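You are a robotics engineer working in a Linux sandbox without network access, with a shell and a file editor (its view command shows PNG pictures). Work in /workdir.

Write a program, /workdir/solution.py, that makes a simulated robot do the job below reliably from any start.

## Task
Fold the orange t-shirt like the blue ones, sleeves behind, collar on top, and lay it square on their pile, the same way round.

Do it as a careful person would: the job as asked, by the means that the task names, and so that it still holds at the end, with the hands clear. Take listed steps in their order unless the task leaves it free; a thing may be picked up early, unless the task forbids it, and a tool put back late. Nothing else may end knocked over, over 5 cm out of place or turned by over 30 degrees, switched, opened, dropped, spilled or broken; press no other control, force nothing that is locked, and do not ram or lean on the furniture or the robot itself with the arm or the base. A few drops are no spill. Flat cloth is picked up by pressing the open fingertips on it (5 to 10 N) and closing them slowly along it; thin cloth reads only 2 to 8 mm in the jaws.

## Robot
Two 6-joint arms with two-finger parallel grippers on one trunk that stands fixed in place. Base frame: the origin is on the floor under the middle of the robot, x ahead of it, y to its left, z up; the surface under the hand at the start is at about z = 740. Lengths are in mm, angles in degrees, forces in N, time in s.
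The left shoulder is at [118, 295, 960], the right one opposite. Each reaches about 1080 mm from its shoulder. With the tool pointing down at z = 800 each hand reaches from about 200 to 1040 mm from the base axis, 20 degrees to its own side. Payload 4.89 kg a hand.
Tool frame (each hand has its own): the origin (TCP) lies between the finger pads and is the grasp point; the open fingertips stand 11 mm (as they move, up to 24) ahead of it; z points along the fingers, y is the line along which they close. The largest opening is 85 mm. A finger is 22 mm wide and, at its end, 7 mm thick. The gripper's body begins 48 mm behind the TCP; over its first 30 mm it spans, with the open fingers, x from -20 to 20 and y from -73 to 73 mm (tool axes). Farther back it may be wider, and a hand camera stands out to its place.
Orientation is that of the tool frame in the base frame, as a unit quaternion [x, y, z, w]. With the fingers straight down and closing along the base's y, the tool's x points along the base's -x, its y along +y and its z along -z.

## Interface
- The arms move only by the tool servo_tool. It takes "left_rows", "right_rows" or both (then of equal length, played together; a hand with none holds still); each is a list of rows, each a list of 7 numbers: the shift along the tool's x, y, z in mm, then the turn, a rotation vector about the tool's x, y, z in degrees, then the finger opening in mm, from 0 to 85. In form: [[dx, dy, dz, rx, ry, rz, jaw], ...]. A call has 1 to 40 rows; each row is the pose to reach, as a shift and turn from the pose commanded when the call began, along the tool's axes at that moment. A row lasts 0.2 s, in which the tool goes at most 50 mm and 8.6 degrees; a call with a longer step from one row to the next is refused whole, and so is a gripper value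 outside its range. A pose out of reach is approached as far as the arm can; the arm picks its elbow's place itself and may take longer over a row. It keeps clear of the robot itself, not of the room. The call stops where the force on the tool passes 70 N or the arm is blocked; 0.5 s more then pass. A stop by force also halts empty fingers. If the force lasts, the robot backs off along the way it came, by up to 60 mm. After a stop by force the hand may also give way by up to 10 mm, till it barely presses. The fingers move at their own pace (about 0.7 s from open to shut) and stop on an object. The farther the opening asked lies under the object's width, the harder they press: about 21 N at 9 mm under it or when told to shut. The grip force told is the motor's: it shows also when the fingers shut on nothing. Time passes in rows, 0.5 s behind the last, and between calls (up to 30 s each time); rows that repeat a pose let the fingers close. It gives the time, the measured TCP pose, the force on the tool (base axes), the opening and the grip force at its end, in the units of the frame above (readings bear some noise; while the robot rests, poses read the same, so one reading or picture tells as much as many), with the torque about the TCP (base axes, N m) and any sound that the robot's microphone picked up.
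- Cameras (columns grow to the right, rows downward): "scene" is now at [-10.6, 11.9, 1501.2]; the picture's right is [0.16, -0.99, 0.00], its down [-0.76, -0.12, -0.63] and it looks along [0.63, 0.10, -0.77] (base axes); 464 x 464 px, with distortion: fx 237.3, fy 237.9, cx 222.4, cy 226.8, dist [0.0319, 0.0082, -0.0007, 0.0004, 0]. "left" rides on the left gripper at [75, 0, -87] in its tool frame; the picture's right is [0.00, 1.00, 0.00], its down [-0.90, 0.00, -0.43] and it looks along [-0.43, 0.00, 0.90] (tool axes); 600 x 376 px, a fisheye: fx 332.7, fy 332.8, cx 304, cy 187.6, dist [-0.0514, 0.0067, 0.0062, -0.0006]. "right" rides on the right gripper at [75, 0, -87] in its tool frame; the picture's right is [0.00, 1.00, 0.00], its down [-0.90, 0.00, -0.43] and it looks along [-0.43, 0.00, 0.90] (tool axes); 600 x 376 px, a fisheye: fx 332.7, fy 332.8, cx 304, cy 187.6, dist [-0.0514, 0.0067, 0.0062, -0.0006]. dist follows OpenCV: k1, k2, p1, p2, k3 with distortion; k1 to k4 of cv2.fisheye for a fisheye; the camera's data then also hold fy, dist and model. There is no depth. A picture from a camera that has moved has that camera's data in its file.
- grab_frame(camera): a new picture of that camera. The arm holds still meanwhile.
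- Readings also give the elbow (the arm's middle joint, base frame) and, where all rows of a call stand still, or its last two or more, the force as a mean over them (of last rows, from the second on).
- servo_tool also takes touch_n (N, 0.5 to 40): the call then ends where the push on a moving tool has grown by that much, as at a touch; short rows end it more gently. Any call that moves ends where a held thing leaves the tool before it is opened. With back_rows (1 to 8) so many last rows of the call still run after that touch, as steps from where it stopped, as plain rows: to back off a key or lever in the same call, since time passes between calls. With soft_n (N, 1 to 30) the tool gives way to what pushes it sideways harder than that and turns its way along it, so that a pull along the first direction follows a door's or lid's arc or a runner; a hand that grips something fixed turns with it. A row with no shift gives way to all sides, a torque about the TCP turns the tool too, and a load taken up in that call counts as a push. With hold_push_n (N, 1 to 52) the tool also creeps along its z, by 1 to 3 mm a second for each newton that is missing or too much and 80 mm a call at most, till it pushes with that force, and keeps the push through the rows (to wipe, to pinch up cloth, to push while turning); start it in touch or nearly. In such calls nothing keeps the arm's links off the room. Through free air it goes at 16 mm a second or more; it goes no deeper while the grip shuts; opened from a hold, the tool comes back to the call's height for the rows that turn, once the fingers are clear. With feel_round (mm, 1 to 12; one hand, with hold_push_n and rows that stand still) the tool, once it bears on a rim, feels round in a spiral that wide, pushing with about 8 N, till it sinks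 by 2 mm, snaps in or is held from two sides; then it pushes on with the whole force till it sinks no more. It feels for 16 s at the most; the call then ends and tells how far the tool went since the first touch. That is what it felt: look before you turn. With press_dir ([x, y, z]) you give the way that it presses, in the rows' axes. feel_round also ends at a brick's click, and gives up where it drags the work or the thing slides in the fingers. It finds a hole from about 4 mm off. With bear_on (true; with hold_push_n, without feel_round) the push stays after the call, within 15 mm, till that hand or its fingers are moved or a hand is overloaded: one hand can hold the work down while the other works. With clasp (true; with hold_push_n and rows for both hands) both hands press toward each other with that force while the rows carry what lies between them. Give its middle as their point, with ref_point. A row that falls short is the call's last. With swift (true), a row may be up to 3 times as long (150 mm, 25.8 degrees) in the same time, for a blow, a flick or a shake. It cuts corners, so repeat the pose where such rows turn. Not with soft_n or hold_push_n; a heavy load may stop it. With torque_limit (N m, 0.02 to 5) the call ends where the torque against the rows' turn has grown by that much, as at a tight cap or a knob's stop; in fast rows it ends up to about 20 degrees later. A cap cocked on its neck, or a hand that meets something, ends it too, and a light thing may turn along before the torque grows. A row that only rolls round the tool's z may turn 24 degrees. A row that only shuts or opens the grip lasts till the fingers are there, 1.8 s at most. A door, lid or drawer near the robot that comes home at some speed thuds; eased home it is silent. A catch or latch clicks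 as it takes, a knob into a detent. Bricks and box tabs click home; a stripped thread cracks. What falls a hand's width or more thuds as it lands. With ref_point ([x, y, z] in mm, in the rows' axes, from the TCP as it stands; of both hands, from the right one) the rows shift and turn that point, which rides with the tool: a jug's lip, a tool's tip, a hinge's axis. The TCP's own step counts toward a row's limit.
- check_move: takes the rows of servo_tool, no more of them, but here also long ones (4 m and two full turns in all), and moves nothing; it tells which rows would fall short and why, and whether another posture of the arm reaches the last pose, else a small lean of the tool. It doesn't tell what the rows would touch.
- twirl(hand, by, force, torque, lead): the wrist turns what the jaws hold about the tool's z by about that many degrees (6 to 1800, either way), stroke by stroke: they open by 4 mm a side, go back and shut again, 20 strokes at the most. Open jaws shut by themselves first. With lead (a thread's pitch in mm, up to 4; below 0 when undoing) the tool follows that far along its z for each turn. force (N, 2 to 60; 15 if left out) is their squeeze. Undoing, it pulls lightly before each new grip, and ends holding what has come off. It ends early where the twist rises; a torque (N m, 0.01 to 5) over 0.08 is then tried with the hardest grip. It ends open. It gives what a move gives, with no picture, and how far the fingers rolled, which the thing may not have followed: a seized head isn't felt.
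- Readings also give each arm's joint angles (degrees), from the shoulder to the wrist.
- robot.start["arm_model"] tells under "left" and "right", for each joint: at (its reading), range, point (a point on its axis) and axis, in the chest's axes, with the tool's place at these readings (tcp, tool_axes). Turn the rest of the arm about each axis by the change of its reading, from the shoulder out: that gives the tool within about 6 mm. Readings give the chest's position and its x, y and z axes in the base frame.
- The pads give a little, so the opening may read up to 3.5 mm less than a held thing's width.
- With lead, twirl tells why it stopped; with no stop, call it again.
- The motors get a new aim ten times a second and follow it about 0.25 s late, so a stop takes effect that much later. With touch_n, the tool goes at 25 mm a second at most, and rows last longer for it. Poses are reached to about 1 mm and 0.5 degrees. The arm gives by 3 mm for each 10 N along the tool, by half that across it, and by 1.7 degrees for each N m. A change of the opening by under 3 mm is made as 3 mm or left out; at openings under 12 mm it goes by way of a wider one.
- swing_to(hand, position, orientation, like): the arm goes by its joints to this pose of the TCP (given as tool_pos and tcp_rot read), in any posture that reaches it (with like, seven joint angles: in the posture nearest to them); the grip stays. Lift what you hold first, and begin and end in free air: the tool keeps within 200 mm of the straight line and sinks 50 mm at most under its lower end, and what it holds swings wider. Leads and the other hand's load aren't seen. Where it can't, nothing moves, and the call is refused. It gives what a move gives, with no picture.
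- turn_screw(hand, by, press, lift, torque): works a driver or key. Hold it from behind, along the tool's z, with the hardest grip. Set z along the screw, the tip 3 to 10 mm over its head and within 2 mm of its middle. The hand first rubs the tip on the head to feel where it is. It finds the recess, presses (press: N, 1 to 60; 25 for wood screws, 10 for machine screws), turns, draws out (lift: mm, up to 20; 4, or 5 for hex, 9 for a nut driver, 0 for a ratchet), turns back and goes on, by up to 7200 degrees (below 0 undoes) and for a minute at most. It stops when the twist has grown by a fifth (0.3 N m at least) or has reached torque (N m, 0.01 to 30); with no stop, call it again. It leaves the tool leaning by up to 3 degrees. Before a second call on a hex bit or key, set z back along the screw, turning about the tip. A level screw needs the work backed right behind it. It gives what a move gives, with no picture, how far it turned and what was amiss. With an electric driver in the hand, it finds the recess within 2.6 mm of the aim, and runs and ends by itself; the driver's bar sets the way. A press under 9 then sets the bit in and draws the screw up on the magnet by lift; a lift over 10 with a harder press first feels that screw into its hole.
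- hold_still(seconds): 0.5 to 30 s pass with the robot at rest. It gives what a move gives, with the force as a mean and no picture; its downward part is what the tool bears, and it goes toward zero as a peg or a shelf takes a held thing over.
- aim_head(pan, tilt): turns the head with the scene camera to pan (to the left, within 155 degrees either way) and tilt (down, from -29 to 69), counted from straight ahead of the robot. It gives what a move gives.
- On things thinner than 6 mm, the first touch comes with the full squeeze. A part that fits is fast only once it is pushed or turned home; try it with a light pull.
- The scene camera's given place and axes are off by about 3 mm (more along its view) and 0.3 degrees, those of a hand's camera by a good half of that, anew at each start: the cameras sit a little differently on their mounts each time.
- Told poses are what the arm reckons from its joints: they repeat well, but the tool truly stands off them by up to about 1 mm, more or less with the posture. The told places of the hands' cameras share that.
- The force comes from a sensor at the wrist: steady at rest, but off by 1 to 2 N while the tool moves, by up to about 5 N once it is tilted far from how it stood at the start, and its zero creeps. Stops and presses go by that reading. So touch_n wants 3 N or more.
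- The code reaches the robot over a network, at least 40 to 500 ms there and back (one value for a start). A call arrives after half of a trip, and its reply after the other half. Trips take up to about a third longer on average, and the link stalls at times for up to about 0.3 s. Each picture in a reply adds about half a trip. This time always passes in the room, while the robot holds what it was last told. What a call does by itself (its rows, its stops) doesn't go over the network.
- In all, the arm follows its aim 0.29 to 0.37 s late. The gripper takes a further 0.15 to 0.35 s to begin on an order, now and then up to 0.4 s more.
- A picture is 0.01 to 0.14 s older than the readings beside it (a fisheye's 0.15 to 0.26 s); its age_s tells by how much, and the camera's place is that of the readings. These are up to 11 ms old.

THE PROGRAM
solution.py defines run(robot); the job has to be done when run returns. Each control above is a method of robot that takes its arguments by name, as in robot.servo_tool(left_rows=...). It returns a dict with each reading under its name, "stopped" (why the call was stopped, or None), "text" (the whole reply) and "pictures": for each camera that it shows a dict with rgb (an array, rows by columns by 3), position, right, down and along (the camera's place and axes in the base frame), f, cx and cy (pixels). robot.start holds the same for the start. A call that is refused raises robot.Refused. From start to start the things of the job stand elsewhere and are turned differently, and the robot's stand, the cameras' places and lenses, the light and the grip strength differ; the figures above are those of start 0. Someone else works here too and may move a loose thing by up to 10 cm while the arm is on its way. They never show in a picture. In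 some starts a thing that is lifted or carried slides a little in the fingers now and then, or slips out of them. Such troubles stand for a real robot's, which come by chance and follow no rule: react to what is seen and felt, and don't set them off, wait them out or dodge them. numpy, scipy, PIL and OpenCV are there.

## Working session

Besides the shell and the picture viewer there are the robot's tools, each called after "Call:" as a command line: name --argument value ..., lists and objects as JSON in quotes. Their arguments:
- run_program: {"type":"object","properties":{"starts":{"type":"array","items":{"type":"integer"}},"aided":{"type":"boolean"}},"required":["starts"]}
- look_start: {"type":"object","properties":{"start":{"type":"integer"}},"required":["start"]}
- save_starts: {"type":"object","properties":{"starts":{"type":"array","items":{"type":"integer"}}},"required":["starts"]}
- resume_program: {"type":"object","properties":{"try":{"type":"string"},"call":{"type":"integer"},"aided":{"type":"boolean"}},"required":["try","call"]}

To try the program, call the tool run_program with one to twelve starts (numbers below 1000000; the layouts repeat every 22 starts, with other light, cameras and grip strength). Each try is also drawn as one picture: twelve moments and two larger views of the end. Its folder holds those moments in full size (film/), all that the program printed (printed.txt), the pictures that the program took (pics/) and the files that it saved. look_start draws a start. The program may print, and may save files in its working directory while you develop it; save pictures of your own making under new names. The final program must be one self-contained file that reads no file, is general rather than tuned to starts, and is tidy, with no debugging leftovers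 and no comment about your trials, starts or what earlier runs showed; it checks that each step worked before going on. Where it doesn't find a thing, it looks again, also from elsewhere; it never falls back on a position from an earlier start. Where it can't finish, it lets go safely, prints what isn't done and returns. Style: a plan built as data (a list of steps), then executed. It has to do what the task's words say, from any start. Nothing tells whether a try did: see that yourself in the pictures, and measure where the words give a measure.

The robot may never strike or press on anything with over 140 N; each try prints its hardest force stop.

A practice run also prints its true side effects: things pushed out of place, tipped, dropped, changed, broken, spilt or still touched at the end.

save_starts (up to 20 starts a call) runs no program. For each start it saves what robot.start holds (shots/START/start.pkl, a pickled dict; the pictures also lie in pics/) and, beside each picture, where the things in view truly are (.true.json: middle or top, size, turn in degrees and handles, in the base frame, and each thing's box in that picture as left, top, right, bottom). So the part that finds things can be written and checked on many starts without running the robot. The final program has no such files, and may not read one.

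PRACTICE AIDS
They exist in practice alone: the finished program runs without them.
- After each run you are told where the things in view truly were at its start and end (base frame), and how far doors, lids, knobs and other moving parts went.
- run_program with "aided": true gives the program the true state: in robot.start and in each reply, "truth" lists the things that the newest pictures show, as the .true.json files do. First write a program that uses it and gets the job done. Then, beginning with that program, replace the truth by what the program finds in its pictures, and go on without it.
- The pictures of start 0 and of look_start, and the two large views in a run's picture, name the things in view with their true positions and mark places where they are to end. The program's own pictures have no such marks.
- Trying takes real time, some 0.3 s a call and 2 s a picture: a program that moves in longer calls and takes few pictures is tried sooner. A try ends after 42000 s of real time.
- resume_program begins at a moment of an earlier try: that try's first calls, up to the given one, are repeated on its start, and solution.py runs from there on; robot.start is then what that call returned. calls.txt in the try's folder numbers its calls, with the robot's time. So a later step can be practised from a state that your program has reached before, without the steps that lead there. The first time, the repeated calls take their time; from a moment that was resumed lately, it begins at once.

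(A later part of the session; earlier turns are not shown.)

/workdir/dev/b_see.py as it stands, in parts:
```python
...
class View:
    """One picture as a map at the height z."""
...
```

```bash
cd /workdir; ls dev; cat dev/a_base.py
```

```text
a_base.py
b_see.py
cam.py
dbg.py
dry.sh
e1.py
e2.py
e3.py
e4.py
e5.py
fake.py
m1.py
m2.py
sheet.py
xlib.py
import numpy as np
import cv2
from scipy import ndimage, optimize
from scipy.spatial import cKDTree
from scipy.spatial.transform import Rotation

HANDS = ("left", "right")
OTHER = {"left": "right", "right": "left"}


class Setback(Exception):
    """A step did not work; the plan may be taken up again from an earlier step."""


def unit(v):
    v = np.asarray(v, float)
    return v / (np.linalg.norm(v) + 1e-9)


def heading(v):
    return float(np.degrees(np.arctan2(v[1], v[0])))


def direction(degrees):
    return np.array([np.cos(np.radians(degrees)), np.sin(np.radians(degrees))])


def left_of(v):
    return np.array([-v[1], v[0]])


def wrap(degrees, period=360.0):
    return (degrees + period / 2) % period - period / 2


# ---------------------------------------------------------------- arms
# A pose is [x, y, z, yaw, lean x, lean y, jaw]. Its place is that of the shut
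# fingertips; the lean (degrees) is the way that the fingers point off the vertical.

TIP = 24.0
UPPER_ARM, FOREARM, WRIST_SIDE, WRIST_LINK, HAND_LENGTH = 425.0, 392.0, 134.0, 100.0, 242.0
FINGERS_DOWN = Rotation.from_quat([0, 1, 0, 0])


def pose(xy, z, yaw=0.0, lean=(0.0, 0.0), jaw=0.0):
    return np.array([xy[0], xy[1], z, yaw, lean[0], lean[1], jaw], float)


def changed(p, xy=None, z=None, yaw=None, lean=None, jaw=None):
    p = np.array(p, float)
    for where, value in ((slice(0, 2), xy), (2, z), (3, yaw), (slice(4, 6), lean), (6, jaw)):
        if value is not None:
            p[where] = value
    return p


def turn_of(p):
    p = np.asarray(p, float)
    zero = np.zeros_like(p[..., 3])
    lean = Rotation.from_rotvec(np.stack([p[..., 5], -p[..., 4], zero], -1), degrees=True)
    return lean * Rotation.from_rotvec(np.stack([zero, zero, p[..., 3]], -1), degrees=True) * FINGERS_DOWN


def tip_drop(p):
    """How far the lowest edge of the fingertips lies under the pose's place."""
    axes = turn_of(p).as_matrix()
    ahead = np.interp(p[6], [0, 15, 30, 45, 60, 85], [24.2, 24.5, 23.7, 22.0, 18.6, 11.0]) - TIP
    return -ahead * axes[2, 2] + 11 * abs(axes[2, 0]) + (p[6] / 2 + 7) * abs(axes[2, 1])


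class Arm:
    """The geometry of one arm, for planning."""

    def __init__(self, start, hand):
        self.side = 1.0 if hand == "left" else -1.0
        self.base = np.array(start["arm_model"][hand]["point"][0]) + start["chest position"]

    def solve(self, poses):
        """Spare reach (mm; under 0 is out of reach) and balls that cover the links."""
        poses = np.atleast_2d(poses)
        axes = turn_of(poses).as_matrix()
        tx, ty, tz = axes[:, :, 0], axes[:, :, 1], axes[:, :, 2]
        tcp = poses[:, :3] - TIP * tz
        wrist = tcp - HAND_LENGTH * tz
        d = wrist - self.base
        radius = np.maximum(np.hypot(d[:, 0], d[:, 1]), WRIST_SIDE + 1)
        pan = np.arctan2(d[:, 1], d[:, 0]) + self.side * np.arcsin(WRIST_SIDE / radius)
        out = np.stack([np.cos(pan), np.sin(pan), 0 * pan], -1)
        across = np.stack([-np.sin(pan), np.cos(pan), 0 * pan], -1)
        link = np.cross(tz, across)
        bend = np.linalg.norm(link, axis=1)
        link /= bend[:, None] + 1e-9
        knuckle = wrist - WRIST_LINK * link
        u, v = ((knuckle - self.base) * out).sum(1), knuckle[:, 2] - self.base[2]
        span = np.hypot(u, v)
        roll = np.degrees(np.arctan2((np.cross(link, tx) * tz).sum(1), -(link * tx).sum(1)))
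        rough = poses[:, 3] - np.degrees(pan)
        roll = rough + wrap(roll - rough)
        spare = np.min([UPPER_ARM + FOREARM - 8 - span, span - 150, u - 60, (168 - abs(roll)) * 5, (bend - 0.4) * 500], 0)
        rise = np.arctan2(v, u) + np.arccos(np.clip((span**2 + UPPER_ARM**2 - FOREARM**2) / (2 * span * UPPER_ARM), -1, 1))
        elbow = self.base + UPPER_ARM * (out * np.cos(rise)[:, None] + np.outer(np.sin(rise), [0, 0, 1]))
        inward = -self.side * across
        chains = [(self.base + 138 * inward, elbow + 138 * inward, 6, 66),
                  (elbow, knuckle - 127 * inward, 8, 52),
                  (knuckle - 140 * inward, knuckle, 4, 48),
                  (knuckle - 20 * link, wrist, 4, 48),
                  (wrist - 20 * tz, tcp - 105 * tz, 5, 45),
                  (tcp - 87 * tz + 40 * tx, tcp - 87 * tz + 68 * tx, 2, 26),
                  (tcp - 62 * tz - 46 * ty, tcp - 62 * tz + 46 * ty, 4, 24),
                  (tcp - ty * poses[:, 6:] / 2, tcp + ty * poses[:, 6:] / 2, 2, 20)]
        centres = np.stack([a + (b - a) * s for a, b, n, _ in chains for s in np.linspace(0, 1, n)], 1)
        return spare, centres, np.array([r for _, _, n, r in chains for _ in range(n)], float)

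    def spare(self, poses):
        return self.solve(poses)[0]

    def outward(self, xy):
        return unit(np.asarray(xy[:2]) - self.base[:2])

    def leaning(self, p, most=85.0):
        """The pose, leant outward as little as will bring it within reach."""
        tries = np.tile(p, (int(most / 2.5) + 1, 1))
        tries[:, 4:6] += np.outer(np.linspace(0, most, len(tries)), self.outward(p))
        spare = self.spare(tries)
        return tries[np.argmax(np.minimum(spare, 15))]


class Hands:
    """Moves the hands through poses given in the base frame."""

    def __init__(self, robot):
        self.robot, self.reading = robot, robot.start
        self.arm = {h: Arm(robot.start, h) for h in HANDS}
        self.at, self.aim = {}, {}
        for h in HANDS:
            self.take_reading(h, 0.0, 0.0 if self.reading[h + "_gripper_force"] > 3 else min(self.width(h), 85.0))

    def measured(self, hand):
        return np.array(self.reading[hand + "_tool_pos"], float), Rotation.from_quat(self.reading[hand + "_tcp_rot"])

    def width(self, hand):
        return self.reading[hand + "_width"]

    def force(self, hand):
        return np.array(self.reading[hand + "_wrist_force"], float)

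    def take_reading(self, hand, near_yaw, jaw):
        tcp, turn = self.aim[hand] = self.measured(hand)
        z = turn.apply([0, 0, 1])
        p = pose(tcp + TIP * z, tcp[2] + TIP * z[2], 0, unit(z[:2]) * np.degrees(np.arccos(min(-z[2], 1))), jaw)
        yaw = -(turn_of(p).inv() * turn).as_rotvec(degrees=True)[2]
        self.at[hand] = changed(p, yaw=near_yaw + wrap(yaw - near_yaw))

    def rows_through(self, paths, pace):
        """The paths cut into rows of at most `pace` mm, the hands keeping step."""
        rows = {h: [self.at[h]] for h in paths}
        count = max(len(path) for path in paths.values())
        for i, step in enumerate(np.broadcast_to(pace, count)):
            legs = {h: (rows[h][-1], path[min(i, len(path) - 1)]) for h, path in paths.items()}
            turn_step = 22.0 if np.max(pace) > 45 else 7.5
            n = max(max(np.linalg.norm((b - a)[:3]) / step, np.linalg.norm((b - a)[3:6]) / turn_step) for a, b in legs.values())
            n = max(1, int(np.ceil(n - 1e-6)))
            while any(np.degrees((t[:-1].inv() * t[1:]).magnitude().max()) > 1.1 * turn_step
                      for t in (turn_of(np.linspace(a, b, n + 1)) for a, b in legs.values())):
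                n += 1
            for h, (a, b) in legs.items():
                rows[h] += list(np.linspace(a, b, n + 1)[1:])
        return {h: np.array(r[1:]) for h, r in rows.items()}

    def follow(self, paths, pace=45.0, **options):
        """Plays the paths; returns why the robot stopped short, or None."""
        rows = self.rows_through(paths, pace)
        if np.max(pace) > 45:
            options["swift"] = True
        for first in range(0, len(next(iter(rows.values()))), 40):
            part = {h: r[first:first + 40] for h, r in rows.items()}
            call = {}
            for h, r in part.items():
                turns = turn_of(r)
                tcps = r[:, :3] - TIP * turns.apply([0, 0, 1])
                back = self.aim[h][1].inv()
                call[h + "_rows"] = np.column_stack([back.apply(tcps - self.aim[h][0]), (back * turns).as_rotvec(degrees=True),
                                                     np.clip(r[:, 6], 0, 85)]).round(3).tolist()
            self.reading = self.robot.servo_tool(**call, **options)
            for h, r in part.items():
                self.settle(h, r)
            if self.reading["stopped"]:
                return self.reading["stopped"]
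        return None

    def settle(self, hand, rows):
        """Keeps track of the commanded pose, from which the next rows count."""
        tcp, turn = self.measured(hand)
        wanted_turn = turn_of(rows[-1])
        wanted = rows[-1, :3] - TIP * wanted_turn.apply([0, 0, 1])
        if self.reading["stopped"] or np.linalg.norm(tcp - wanted) > 15:
            nearest = rows[np.argmin(np.linalg.norm(rows[:, :3] - tcp - TIP * turn.apply([0, 0, 1]), axis=1)
                                     + np.degrees((turn_of(rows).inv() * turn).magnitude()))]
            self.take_reading(hand, nearest[3], nearest[6])
            return
        trust = 0.6 if np.linalg.norm(self.force(hand)) < 2.5 else 0.0
        slip = Rotation.from_rotvec(trust * (wanted_turn.inv() * turn).as_rotvec())
        self.at[hand], self.aim[hand] = rows[-1].copy(), (wanted + trust * (tcp - wanted), wanted_turn * slip)

    def picture(self, camera):
        return self.robot.grab_frame(camera=camera)["pictures"][camera]
```

```bash
cd /workdir; cat dev/b_see.py; cat dev/dbg.py; cat dev/dry.sh; cat dev/sheet.py
```

```text
# ---------------------------------------------------------------- seeing
# Pictures are redrawn as maps: views from straight above onto a level plane.

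CELL = 2.0
MAP_ORIGIN = np.array([1500.0, 1100.0])
MAP_SHAPE = (750, 1100)


def to_place(cells):
    """Base-frame x, y of map cells given as (column, row)."""
    return MAP_ORIGIN - CELL * np.asarray(cells, float)[..., ::-1]


def to_cell(places):
    return ((MAP_ORIGIN - np.asarray(places, float)[..., :2]) / CELL)[..., ::-1]


MAP_PLACES = to_place(np.stack(np.meshgrid(np.arange(MAP_SHAPE[1]), np.arange(MAP_SHAPE[0])), -1)).astype(np.float32)


def value_at(image, places):
    cells = to_cell(places)
    return ndimage.map_coordinates(image.astype(np.float32, copy=False), np.stack([np.atleast_1d(cells[..., 1]), np.atleast_1d(cells[..., 0])]), order=1, mode="nearest")


def project(picture, points):
    """Pixels of base-frame points; points behind the camera fall outside the picture."""
    d = np.asarray(points) - np.asarray(picture["position"], np.float32)
    x, y, z = (d @ np.asarray(picture[axis], np.float32) for axis in ("right", "down", "along"))
    k = [float(c) for c in picture.get("dist", [])] + [0.0] * 5
    if picture.get("model") == "fisheye":
        r = np.hypot(x, y) + 1e-6
        t = np.arctan2(r, z)
        t2 = t * t
        scale = t * (1 + t2 * (k[0] + t2 * (k[1] + t2 * (k[2] + t2 * k[3])))) / r
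        u, v = x * scale, y * scale
    else:
        a, b = np.clip(x / np.maximum(z, 1), -3, 3), np.clip(y / np.maximum(z, 1), -3, 3)
        r2 = a * a + b * b
        scale = 1 + r2 * (k[0] + r2 * (k[1] + r2 * k[4]))
        u = a * scale + 2 * k[2] * a * b + k[3] * (r2 + 2 * a * a)
        v = b * scale + k[2] * (r2 + 2 * b * b) + 2 * k[3] * a * b
    pixels = np.stack([picture["cx"] + picture["f"] * u, picture["cy"] + picture.get("fy", picture["f"]) * v], -1)
    return np.where((z > 1)[..., None], pixels, -100).astype(np.float32)


def blobs(mask, least):
    """The connected parts of a mask of at least that many square mm, the largest first."""
    _, labels, stats, _ = cv2.connectedComponentsWithStats(mask.astype(np.uint8))
    order = 1 + np.argsort(-stats[1:, cv2.CC_STAT_AREA])
    return [labels == i for i in order if stats[i, cv2.CC_STAT_AREA] * CELL**2 >= least]


def disc(radius):
    n = int(round(radius / CELL))
    return cv2.getStructuringElement(cv2.MORPH_ELLIPSE, (2 * n + 1, 2 * n + 1))


def outline(mask):
    contours, _ = cv2.findContours(mask.astype(np.uint8), cv2.RETR_EXTERNAL, cv2.CHAIN_APPROX_NONE)
    return to_place(max(contours, key=cv2.contourArea)[:, 0])


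class View:
    """One picture as a map at the height z."""

    def __init__(self, picture, z):
        self.picture, self.z = picture, z
        pixels = project(picture, np.dstack([MAP_PLACES, np.full(MAP_SHAPE, z, np.float32)]))
        rgb = np.ascontiguousarray(picture["rgb"]).astype(np.float32)
        plain = (np.ptp(rgb, axis=2) < 0.4 * rgb.max(2)) & (rgb.max(2) > 90) & (rgb.max(2) < 250)
        if plain.sum() > 500:
            cast = np.median(rgb[plain] / rgb[plain].mean(1, keepdims=True), 0)
            rgb /= cast
        self.rgb = cv2.remap(rgb, pixels, None, cv2.INTER_LINEAR)
        self.seen = cv2.remap(np.ones(rgb.shape[:2], np.uint8), pixels, None, cv2.INTER_NEAREST) > 0
        r, g, b = cv2.split(cv2.GaussianBlur(self.rgb, (0, 0), 0.7))
        self.orange = (r - b > 0.33 * (r + b) + 8) & (r > 1.25 * g)
        self.blue = (b - r > 0.2 * (r + b) + 6) & (b > 1.2 * g)


import time as _time, pickle as _pickle
_T0 = _time.time(); _N = [0]; _CALLS = [0]; TRUTH = {}
class Spy:
    """Development wrapper: logs calls and keeps the pictures."""
    def __init__(s, robot):
        s._r = robot; s.start = dict(robot.start); s.Refused = robot.Refused
        s.start.setdefault("arm_model", {"left": {"point": [[60, 420, 0]]}, "right": {"point": [[60, -420, 0]]}})
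        s._truth(robot.start, False)
    def _truth(s, r, show=True):
        for t in (r.get("truth") or [])[::-1]:
            TRUTH["shirt" if "orange" in t["name"] else "pile"] = t
            if show and "orange" in t["name"]:
                print("     truth", np.array(t.get("own_corners", [])).astype(int).tolist(), t.get("neck"), t.get("lies_open"), t.get("top_z"), file=open("log.txt", "a"))
    def __getattr__(s, name):
        f = getattr(s._r, name)
        def g(**kw):
            r = f(**kw); _CALLS[0] += 1
            if name == "grab_frame":
                _pickle.dump((r["pictures"][kw["camera"]], r.get("truth")), open(f"f{_CALLS[0]:03d}.pkl", "wb"))
                print(f"#{_CALLS[0]} pic {kw['camera']}", file=open("log.txt", "a")); s._truth(r)
            elif "left_tool_pos" in r:
                n = max([len(v) for k, v in kw.items() if k.endswith("_rows") and k != "back_rows"] + [0])
                print(f"#{_CALLS[0]} {_time.time()-_T0:.0f}s t={r['t']:.1f} n={n}", *[f"{h[0]}{np.round(r[h+'_tool_pos']).astype(int).tolist()} F{r[h+'_wrist_force']} w{r[h+'_width']}".replace(", ", ",") for h in HANDS if h + "_rows" in kw], (r["stopped"] or "")[:110], *[x[:140] for x in r["text"].split("\n") if "reach" in x or "sound" in x], file=open("log.txt", "a"))
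            return r
        return g
def note(*a):
    print("  ", *a, file=open("log.txt", "a"))
def snap(view, name, pts=(), lines=(), mask=None):
    im = np.clip(view.rgb, 0, 255).astype(np.uint8).copy()
    m = view.orange if mask is None else mask
    for l in lines: cv2.polylines(im, [np.round(to_cell(np.array(l))).astype(np.int32)], False, (0, 200, 0), 1)
    for p in pts: cv2.circle(im, tuple(int(round(c)) for c in to_cell(p)), 3, (0, 0, 255), -1)
    if m.any():
        ys, xs = np.nonzero(m); c = ((xs.min() + xs.max()) / 2, (ys.min() + ys.max()) / 2)
        im = cv2.getRectSubPix(im, (420, 420), (round(c[0]) + 0.5, round(c[1]) + 0.5))
    cv2.putText(im, f"{_CALLS[0]} {name}", (4, 14), 0, 0.5, (0, 0, 160), 1)
    _N[0] += 1
    cv2.imwrite(f"s{_N[0]:03d}_{name}.png", im[:, :, ::-1])

mkdir -p /tmp/w && cd /tmp/w && rm -f /tmp/w/* && PYTHONPATH=$PYTHONPATH:/workdir:/workdir/dev python3 -B -c "
import solution, fake
solution.run(fake.Fake(${1:-0}))" && grep -v truth log.txt
import sys,glob,cv2,numpy as np
# usage: sheet.py cols size files...
cols,size=int(sys.argv[1]),int(sys.argv[2]); ims=[]
for f in sys.argv[3:]:
    im=cv2.imread(f)
    if im is None: continue
    s=size/max(im.shape[:2]); im=cv2.resize(im,None,fx=s,fy=s,interpolation=cv2.INTER_AREA if s<1 else cv2.INTER_CUBIC)
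    t=np.zeros((size,size,3),np.uint8); t[:im.shape[0],:im.shape[1]]=im[:size,:size]
    cv2.putText(t,f.replace('runs/','').replace('start','s').replace('pics/','').replace('.png','')[-32:],(3,size-5),0,0.42,(0,255,255),1); ims.append(t)
while len(ims)%cols: ims.append(np.zeros((size,size,3),np.uint8))
cv2.imwrite('/workdir/pics/a.png',np.vstack([np.hstack(ims[i:i+cols]) for i in range(0,len(ims),cols)]))
```

```bash
cd /workdir; cat dev/e4.py; cat dev/fake.py
```

```text
import itertools
def margin(H, paths):
    rows = H.rows_through(paths, 80.0)
    n = len(next(iter(rows.values())))
    sol = {h: H.arm[h].solve(rows[h] if h in rows else np.tile(H.at[h], (n, 1))) for h in HANDS}
    (s1, c1, r1), (s2, c2, r2) = sol["left"], sol["right"]
    gap = (np.linalg.norm(c1[:, :, None] - c2[:, None], axis=3) - r1[:, None] - r2).min()
    return min(s1.min(), s2.min(), gap - 10)

def run(robot):
    robot = Spy(robot); H = Hands(robot); Z = 740.0
    heap, pile = np.array(TRUTH["shirt"]["centre"]), np.array(TRUTH["pile"]["centre"])
    variant = "A" if round(heap[0]) in (573, 614, 634, 556) else "B"
    note(variant)
    c = np.array([heap[0] + 70, pile[1] + 470])
    zone = (abs(MAP_PLACES[..., 0] - c[0] - 50) < 360) & (MAP_PLACES[..., 1] < c[1] + 480)
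    def fit(h, p): return H.arm[h].leaning(p)
    park = {"left": pose((c[0] - 220, c[1] + 40), 1240, 0, jaw=85), "right": pose((c[0] - 220, min(c[1] - 300, -100)), 1240, 0, jaw=85)}
    def go(paths, pace=45.0):
        m = margin(H, paths)
        if m < 0: note("margin", m)
        return H.follow(paths, pace)
    def see(h, name):
        v = View(H.picture(h), Z + 5); m = ndimage.binary_fill_holes(blobs(v.orange & zone, 500)[0])
        K = np.array(TRUTH["shirt"]["own_corners"] + [TRUTH["shirt"]["neck"]])[:, :2]
        snap(v, name, K, [], m)
        return m, K
    def tip_at(m, p, depth=15):
        near = MAP_PLACES[m]; near = near[np.linalg.norm(near - p, axis=1) < 45]
        inward = unit(near.mean(0) - p); return p + depth * inward, inward
    rel = {}
    def press(poses):
        go({h: [changed(p, z=Z + 110), changed(p, z=p[2] + 22), p] for h, p in poses.items()}, [110, 60, 12])
        q = {h: changed(p, z=p[2] + np.clip((H.force(h)[2] - 6) / 2.1, -3, 8)) for h, p in poses.items()}
        go({h: [p, changed(p, jaw=0)] for h, p in q.items()})
    def pinch(spots):
        poses = {}
        for h, (p, inward) in spots.items():
            ref = heading(H.arm[h].outward(p)); yaw = ref + wrap(heading(inward) - ref, 180)
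            poses[h] = pose(p, Z - 1.5, yaw, jaw=40); rel[h] = yaw - heading(inward)
        press(poses)
    def yaw_for(h, inward):
        return H.at[h][3] + wrap(heading(inward) + rel[h] - H.at[h][3])
    def pair(mid, z, gap, yaws, ang=0):
        u = direction(ang + 90)
        return {h: fit(h, pose(mid + s * u * gap / 2, z, yaws[h] + ang)) for h, s in zip(HANDS, (1, -1))}
    def seq(*pairs): return {h: [p[h] for p in pairs] for h in HANDS}
    def hang_lay(gap, depth, tail, slant=35, ang=0, sign=1):
        yaws = {"left": yaw_for("left", direction(-90 - sign * slant)), "right": yaw_for("right", direction(90 + sign * slant))}
        d = sign * direction(ang); top = Z + depth + 50
        up = {h: changed(H.at[h], z=H.at[h][2] + 50, xy=H.at[h][:2] + 10 * unit(H.at[OTHER[h]][:2] - H.at[h][:2])) for h in HANDS}
        go(seq(up, pair(tail - 60 * d, top, gap, yaws, ang)), [30, 65])
        for k in range(8):
            t = (H.force("right") - H.force("left"))[:2] @ direction(ang + 90) / 2
            if t > 1.5: break
            gap += 30; go(seq(pair(tail - 60 * d, top, gap, yaws, ang)))
        gap -= min(t * 4, 25); note("gap", gap, t)
        H.picture("scene")
        go(seq(pair(tail + (depth - 30) * d, Z + 40, gap, yaws, ang), pair(tail + (depth + 20) * d, Z + 12, gap, yaws, ang)), [55, 30])
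    def release(hands, jaw=40):
        paths = {}
        for h in hands:
            p = changed(H.at[h], jaw=jaw); q = p.copy(); q[:3] -= 70 * turn_of(p).apply([0, 0, 1])
            paths[h] = [p, q, changed(q, z=q[2] + 120), park[h]]
        go(paths, [40, 40, 120, 120])
    def best(make):
        opts = []
        for order in (HANDS, HANDS[::-1]):
            for flips in itertools.product((0, 180), repeat=2):
                for apart in (0, 10, 20):
                    paths = {h: make(i, h, flips[i], apart) for i, h in enumerate(order)}
                    opts.append((min(margin(H, {h: [changed(p[0], z=Z + 110)] + p for h, p in paths.items()}), 40) - apart * 0.7 - sum(flips) / 100, paths))
        s, paths = max(opts, key=lambda o: o[0]); note("best", s)
        return paths
    def fold(points, on_line, d, land, bite=24, jaw=34, lean=35):
        def make(i, h, flip, apart):
            p = points[i] + (bite - jaw / 2) * d; r = (on_line - points[i]) @ d
            ref = heading(H.arm[h].outward(p)); yaw = ref + wrap(wrap(heading(d) + 90 - ref, 180) + flip)
            side = left_of(d) * np.sign(left_of(d) @ (points[1 - i] - points[i])) * apart
            a = pose(p, Z, yaw, side, jaw); a[2] += tip_drop(a) - 1
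            end = points[i] + (2 * r - bite) * d
            path = [a]
            for t in np.linspace(0, np.pi, 9)[1:]:
                s = (1 - np.cos(t)) / 2
                path.append(pose(p + (end - p) * s, Z + land * t / np.pi + max(0.8 * (r - bite), 25) * np.sin(t), yaw, side - d * lean * t / np.pi))
            return path
        paths = best(make)
        press({h: p[0] for h, p in paths.items()})
        go({h: p[1:] for h, p in paths.items()})
        H.picture("left"); H.picture("right")
        release(HANDS, 24)
    go({"left": [pose(heap[:2] - [130, 0], 1150, jaw=85)], "right": [pose((330, -420), 1200, 0, jaw=85)]}, 110)
    m, K = see("left", "heap")
    o = outline(m); fill = cv2.filter2D(m.astype("f4"), -1, disc(40) / disc(40).sum())
    pinch({"left": tip_at(m, o[np.argmin(value_at(fill, o))])})
    a = H.at["left"]
    go({"left": [changed(a, z=Z + 70), fit("left", pose(c + [0, -230], Z + 400, a[3])), fit("left", pose(c + [0, -300], Z + 620, -30)), fit("left", pose(c + [0, 0], Z + 330, -30)), pose(c + [0, 300], Z + 100, -30)]}, [35, 70, 70, 60, 60])
    go({"right": [fit("right", pose(c + [-130, -200], 1150, jaw=85))]}, 120)
    m, K = see("right", "one"); o = outline(m)
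    pinch({"right": tip_at(m, o[np.argmin(o[:, 1])], 12)})
    hang_lay(490, 320, c - [170, 0])
    if variant == "A":
        release(["left"]); m, K = see("left", "diag")
        pinch({"left": tip_at(m, K[2])})
        hang_lay(320, 470, c - [240, 0], 45)
        release(HANDS); m, K = see("left", "side")
        for i, j in ((0, 3), (1, 2)):
            if i == 0:
                hem = (K[0] + K[1]) / 2; axis = unit(K[4] - hem)
            d = left_of(axis) * np.sign(left_of(axis) @ (hem - K[i]))
            fold([K[i] + 22 * axis, K[j] - 3 * axis], hem - 104 * d, d, 16)
            m, K = see("left", "fold")
        q = MAP_PLACES[m] - hem; u, w = q @ axis, q @ d
        top = [hem + d * s + axis * u[abs(w - s) < 10].max() for s in (-75, 75)]
        fold(top, hem + axis * (u.max() + u.min()) / 2, -axis, 24, 30, 40)
        m, K = see("left", "half")
    else:
        release(["right"]); m, K = see("right", "diag")
        pinch({"right": tip_at(m, K[2])})
        hang_lay(450, 400, c - [200, 0])
        release(HANDS); m, K = see("left", "sleeves")
        k = sorted(K[:2], key=lambda p: -p[1])
        pinch({"left": tip_at(m, k[0]), "right": tip_at(m, k[1])})
        hang_lay(280, 470, c - [230, 0], 45)
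        release(HANDS); m, K = see("left", "hem")
        hem = (K[0] + K[1]) / 2; axis = unit(K[4] - hem); d = left_of(axis) * np.sign(left_of(axis)[1])
        q = MAP_PLACES[m] - hem; u, w = q @ axis, q @ d
        top = [hem + d * s + axis * (u[abs(w - s) < 10].max() - 12) for s in (130, -130)]
        pinch({"left": (top[0], -d), "right": (top[1], d)})
        hang_lay(250, 450, c - [220, 0], 0)
        release(HANDS); m, K = see("left", "shoulders")
"""Kinematic stand-in for the robot: catches crashes and refused rows before a real try."""
import pickle, json, numpy as np
from scipy.spatial.transform import Rotation as R
class Fake:
    class Refused(Exception): pass
    def __init__(s, n):
        s.start = pickle.load(open(f'/workdir/shots/{n}/start.pkl', 'rb'))
        s.start['truth'] = json.load(open(f'/workdir/shots/{n}/pics/000_scene.true.json'))['things']
        s.r = dict(s.start)
    def servo_tool(s, swift=False, **kw):
        s.r = r = dict(s.r)
        for h in ('left', 'right'):
            if h + '_rows' in kw:
                a = np.array([[0] * 7] + kw[h + '_rows']); k = 3 if swift else 1
                t = R.from_rotvec(a[:, 3:6], degrees=True)
                assert len(a) <= 41 and np.linalg.norm(np.diff(a[:, :3], axis=0), axis=1).max() <= 50 * k and np.degrees((t[:-1].inv() * t[1:]).magnitude().max()) <= 8.6 * k
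                q = R.from_quat(r[h + '_tcp_rot'])
                r[h + '_tool_pos'] = list(r[h + '_tool_pos'] + q.apply(a[-1, :3])); r[h + '_tcp_rot'] = list((q * t[-1]).as_quat()); r[h + '_width'] = max(a[-1, 6], 3)
        r['t'] += 0.2 * len(a) + 0.5
        return r
    def grab_frame(s, camera):
        return dict(s.r, pictures={camera: s.start['pictures']['scene']})
    def aim_head(s, **kw): return s.r
    def hold_still(s, **kw): return s.r
```

```bash
cd /workdir; ls runs | tail -30; ls runs/008_start2 runs/008_start2/pics; cat dev/e5.py; python3 dev/sheet.py 3 500 runs/008_start{2,10,14}/pics/*{left,right}.png | head
```

```text
003_start1
004_start0
005_start0
006_start0
006_start15
006_start16
006_start7
007_start0
007_start1
007_start11
007_start12
007_start15
007_start16
007_start19
007_start21
007_start22
007_start29
007_start38
007_start7
008_start10
008_start14
008_start19
008_start2
008_start32
008_start35
008_start4
008_start5
008_start8
runs/008_start2:
at.pkl
calls.txt
f002.pkl
f003.pkl
f005.pkl
film
film.png
log.txt
pics
printed.txt
solution.py

runs/008_start2/pics:
000_left.json
000_left.png
000_right.json
000_right.png
000_scene.json
000_scene.png
002_left.json
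002_left.png
003_right.json
003_right.png
006_scene.json
006_scene.png
def run(robot):
    robot = Spy(robot); H = Hands(robot)
    H.follow({"left": [pose((300, 190), 1290, 0, (6, 0), 85)], "right": [pose((300, -230), 1290, 0, (6, 0), 85)]}, 110)
    H.picture("left"); H.picture("right")
    robot.aim_head(pan=0, tilt=50)
    H.picture("scene")
    _pickle.dump(H.at, open("at.pkl", "wb"))
```

View /workdir/start0/pics/000_scene.png

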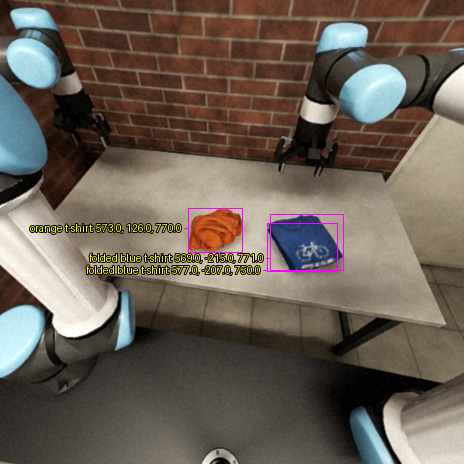

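```bash
cd /workdir; cat > /tmp/v.py <<'E'
import sys,pickle
exec(open('dev/a_base.py').read()+open('dev/b_see.py').read())
rows=[]
for s in (2,10,14,35):
    ims=[]
    for f in (2,3,5):
        p,t=pickle.load(open(f'runs/008_start{s}/f00{f}.pkl','rb'))
        v=View(p,740); ims.append(cv2.resize(np.clip(v.rgb,0,255).astype('u1')[:,:,::-1],None,fx=.45,fy=.45,interpolation=cv2.INTER_AREA))
    rows.append(np.hstack(ims))
cv2.imwrite('pics/a.png',np.vstack(rows))
E
python3 /tmp/v.py
```

```text
(no output)
```

View /workdir/pics/a.png

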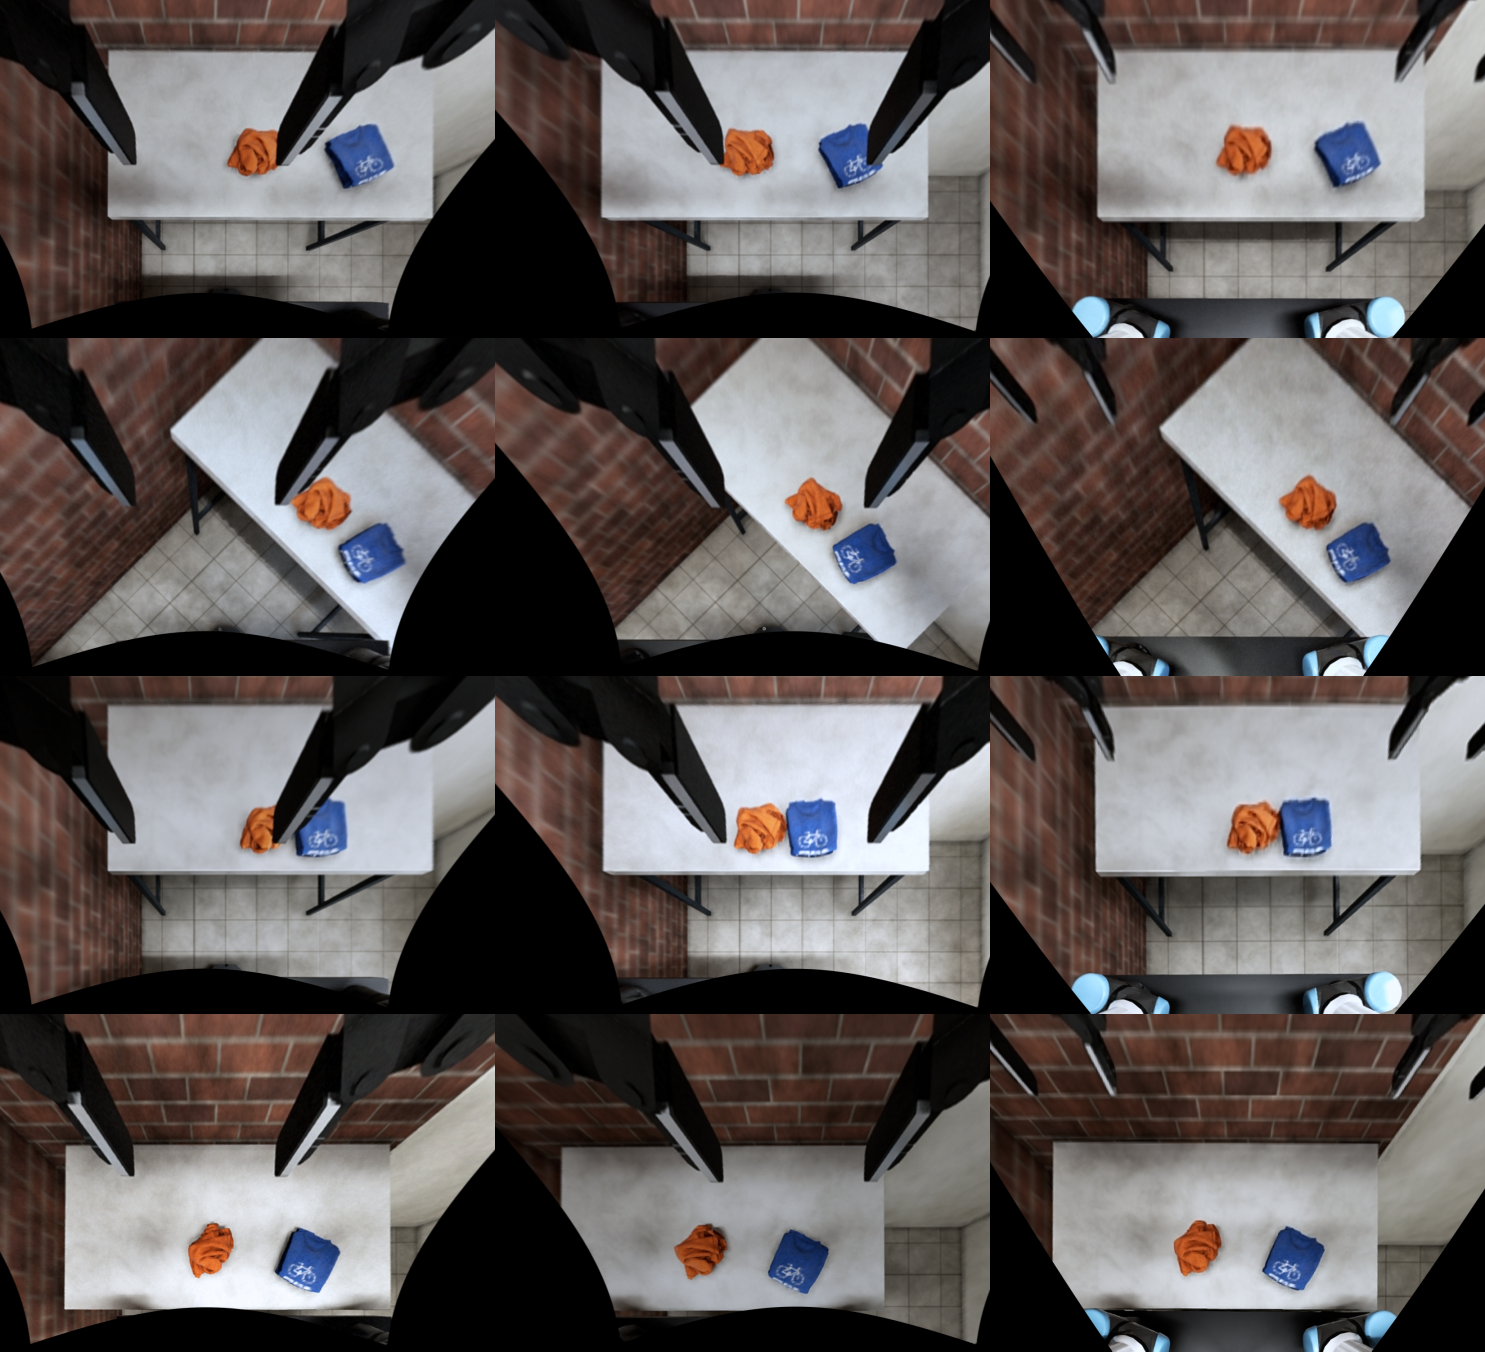

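```bash
cd /workdir; python3 dev/sheet.py 4 420 runs/007_start*/s*_diag.png; grep -c pic runs/007_start0/log.txt; grep -v truth runs/007_start0/log.txt | cut -c1-170 | head -60
```

```text
15
   A
#1 2s t=2.6 n=5 l[443,126,1174] F[-0.1,0.1,0.6] w85.1 r[331,-421,1225] F[-0.1,-0.3,0.3] w85.1 
#2 pic left
#3 17s t=5.1 n=7 l[479,193,764] F[-0.9,0.6,5.8] w40.9 
#4 65s t=7.0 n=2 l[480,193,766] F[-0.8,1.7,13.9] w4.9 
#5 235s t=13.2 n=27 l[643,555,864] F[0.1,-0.3,-0.2] w4.3 
#6 279s t=14.9 n=5 r[512,55,1174] F[-0.1,-0.2,0.1] w85.1 
#7 pic right
#8 347s t=17.7 n=8 r[629,139,765] F[-0.8,-1.4,5.5] w40.0 
#9 478s t=23.7 n=2 r[629,140,767] F[-2.0,0.4,9.2] w4.9 
#10 533s t=26.2 n=9 l[414,500,1134] F[0.7,-1.9,-0.8] w4.3 r[414,11,1133] F[0.0,2.2,-0.9] w2.3 
   gap 481.8 2.05
#11 pic scene
#12 603s t=29.6 n=11 l[814,497,776] F[-0.6,-2.1,0.7] w4.3 r[814,15,776] F[-0.3,1.1,-0.2] w2.3 
#13 648s t=32.4 n=10 l[420,296,1263] F[0.5,0.2,0.1] w85.1 
#14 pic left
#15 690s t=35.1 n=8 l[505,173,765] F[-1.5,-0.2,4.8] w40.3 
#16 802s t=41.1 n=2 l[506,172,766] F[-0.1,-1.5,11.8] w4.0 
#17 878s t=45.5 n=13 l[343,415,1283] F[0.0,-1.1,-1.0] w4.0 r[343,95,1284] F[-0.4,0.3,-0.5] w2.3 
#18 894s t=46.5 n=1 l[342,430,1284] F[0.3,-0.9,-0.8] w4.0 r[343,80,1284] F[-0.3,0.3,-0.6] w2.3 
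   margin -0.9196716332606059
#19 909s t=47.5 n=1 l[343,445,1284] F[0.1,-1.3,-1.0] w4.0 r[343,65,1284] F[-0.6,1.3,-0.4] w2.3 
   margin -14.994698108600062
#20 925s t=48.4 n=1 l[343,460,1284] F[0.1,-3.5,-1.1] w4.3 r[343,51,1284] F[-0.3,2.9,-0.8] w2.9 
   gap 397.2 3.2
#21 pic scene
#22 1002s t=52.6 n=15 l[894,455,778] F[0.1,-2.2,0.4] w4.0 r[887,55,775] F[-0.5,2.2,0.4] w2.3 
#23 1051s t=56.5 n=11 l[425,296,1264] F[-0.1,-0.7,0.0] w84.8 r[426,-100,1263] F[-0.3,0.1,-0.1] w85.1 
#24 pic left
   best -25.867768107192433
   margin -6.1139308140992625
#25 1070s t=60.1 n=10 l[489,259,767] F[0.0,-0.2,7.4] w34.7 r[724,249,768] F[-0.9,-0.6,8.7] w34.7 
#26 1194s t=66.0 n=2 l[490,259,768] F[1.6,0.2,7.2] w4.3 r[724,249,770] F[-2.2,-1.5,9.4] w4.0 
   margin -11.867768107192433
#27 1233s t=68.2 n=12 l[527,275,835] F[0.6,-0.5,-0.9] w4.3 r[711,243,778] F[0.0,-0.8,-0.9] w4.0  right hand out of reach, approached as far as the arm can: row 2 (row 2: 
#28 pic left
#29 pic right
   margin -39.93439667170844
#30 1263s t=70.6 n=10 l[526,301,901] F[0.2,-0.6,-1.3] w24.5 r[720,229,822] F[-0.3,-0.5,-0.4] w23.9  right hand out of reach, approached as far as the arm can: row 3 (row 
#31 pic left
   best -60.94279432291842
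   margin -37.41300210473253
#32 1265s t=72.7 n=8 l[620,330,894] F[0.4,0.2,-0.5] w27.2 r[735,210,828] F[-0.5,-1.0,-0.4] w26.8  right hand out of reach, approached as far as the arm can: row 1 (row 1:
   margin -23.962279443907505
#33 1272s t=74.8 n=9 l[724,365,844] F[-0.3,-0.6,-0.9] w30.4 r[769,172,807] F[-0.2,-0.6,-0.5] w30.1  right hand out of reach, approached as far as the arm can: row 3 (row 
   margin -60.94279432291842
#34 1302s t=77.3 n=12 l[844,398,827] F[0.4,0.1,0.2] w0.0 r[871,98,786] F[-0.5,0.2,0.1] w0.0  right hand out of reach, approached as far as the arm can: row 7 (row 7: join
#35 pic left
#36 pic right
   margin -29.26108914733311
#37 1336s t=80.1 n=10 l[830,393,1014] F[0.5,0.2,-0.9] w23.9 r[860,94,892] F[-0.3,-0.4,-0.3] w23.9  right hand out of reach, approached as far as the arm can: row 4 (row 4
#38 pic left
   best -68.93364529740839
   margin -68.93364529740839
#39 1340s t=82.5 n=9 l[804,402,959] F[-0.1,-0.5,0.3] w30.8 r[779,183,886] F[0.0,0.2,-0.2] w30.8  right hand out of reach, approached as far as the arm can: row 2 (row 2: 
   margin -68.93288060449343
#40 1342s t=84.6 n=10 l[791,408,892] F[0.1,-0.2,0.2] w34.0 r[737,228,852] F[-0.3,0.1,-0.1] w34.0  right hand out of reach, approached as far as the arm can: row 3 (row 3:
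   margin -65.04562376698178
#41 1343s t=86.5 n=19 l[785,408,868] F[-0.2,0.2,0.3] w23.9 r[721,246,846] F[0.2,-0.2,-0.6] w22.9  right hand out of reach, approached as far as the arm can: row 2 (row 2:
#42 pic left
```

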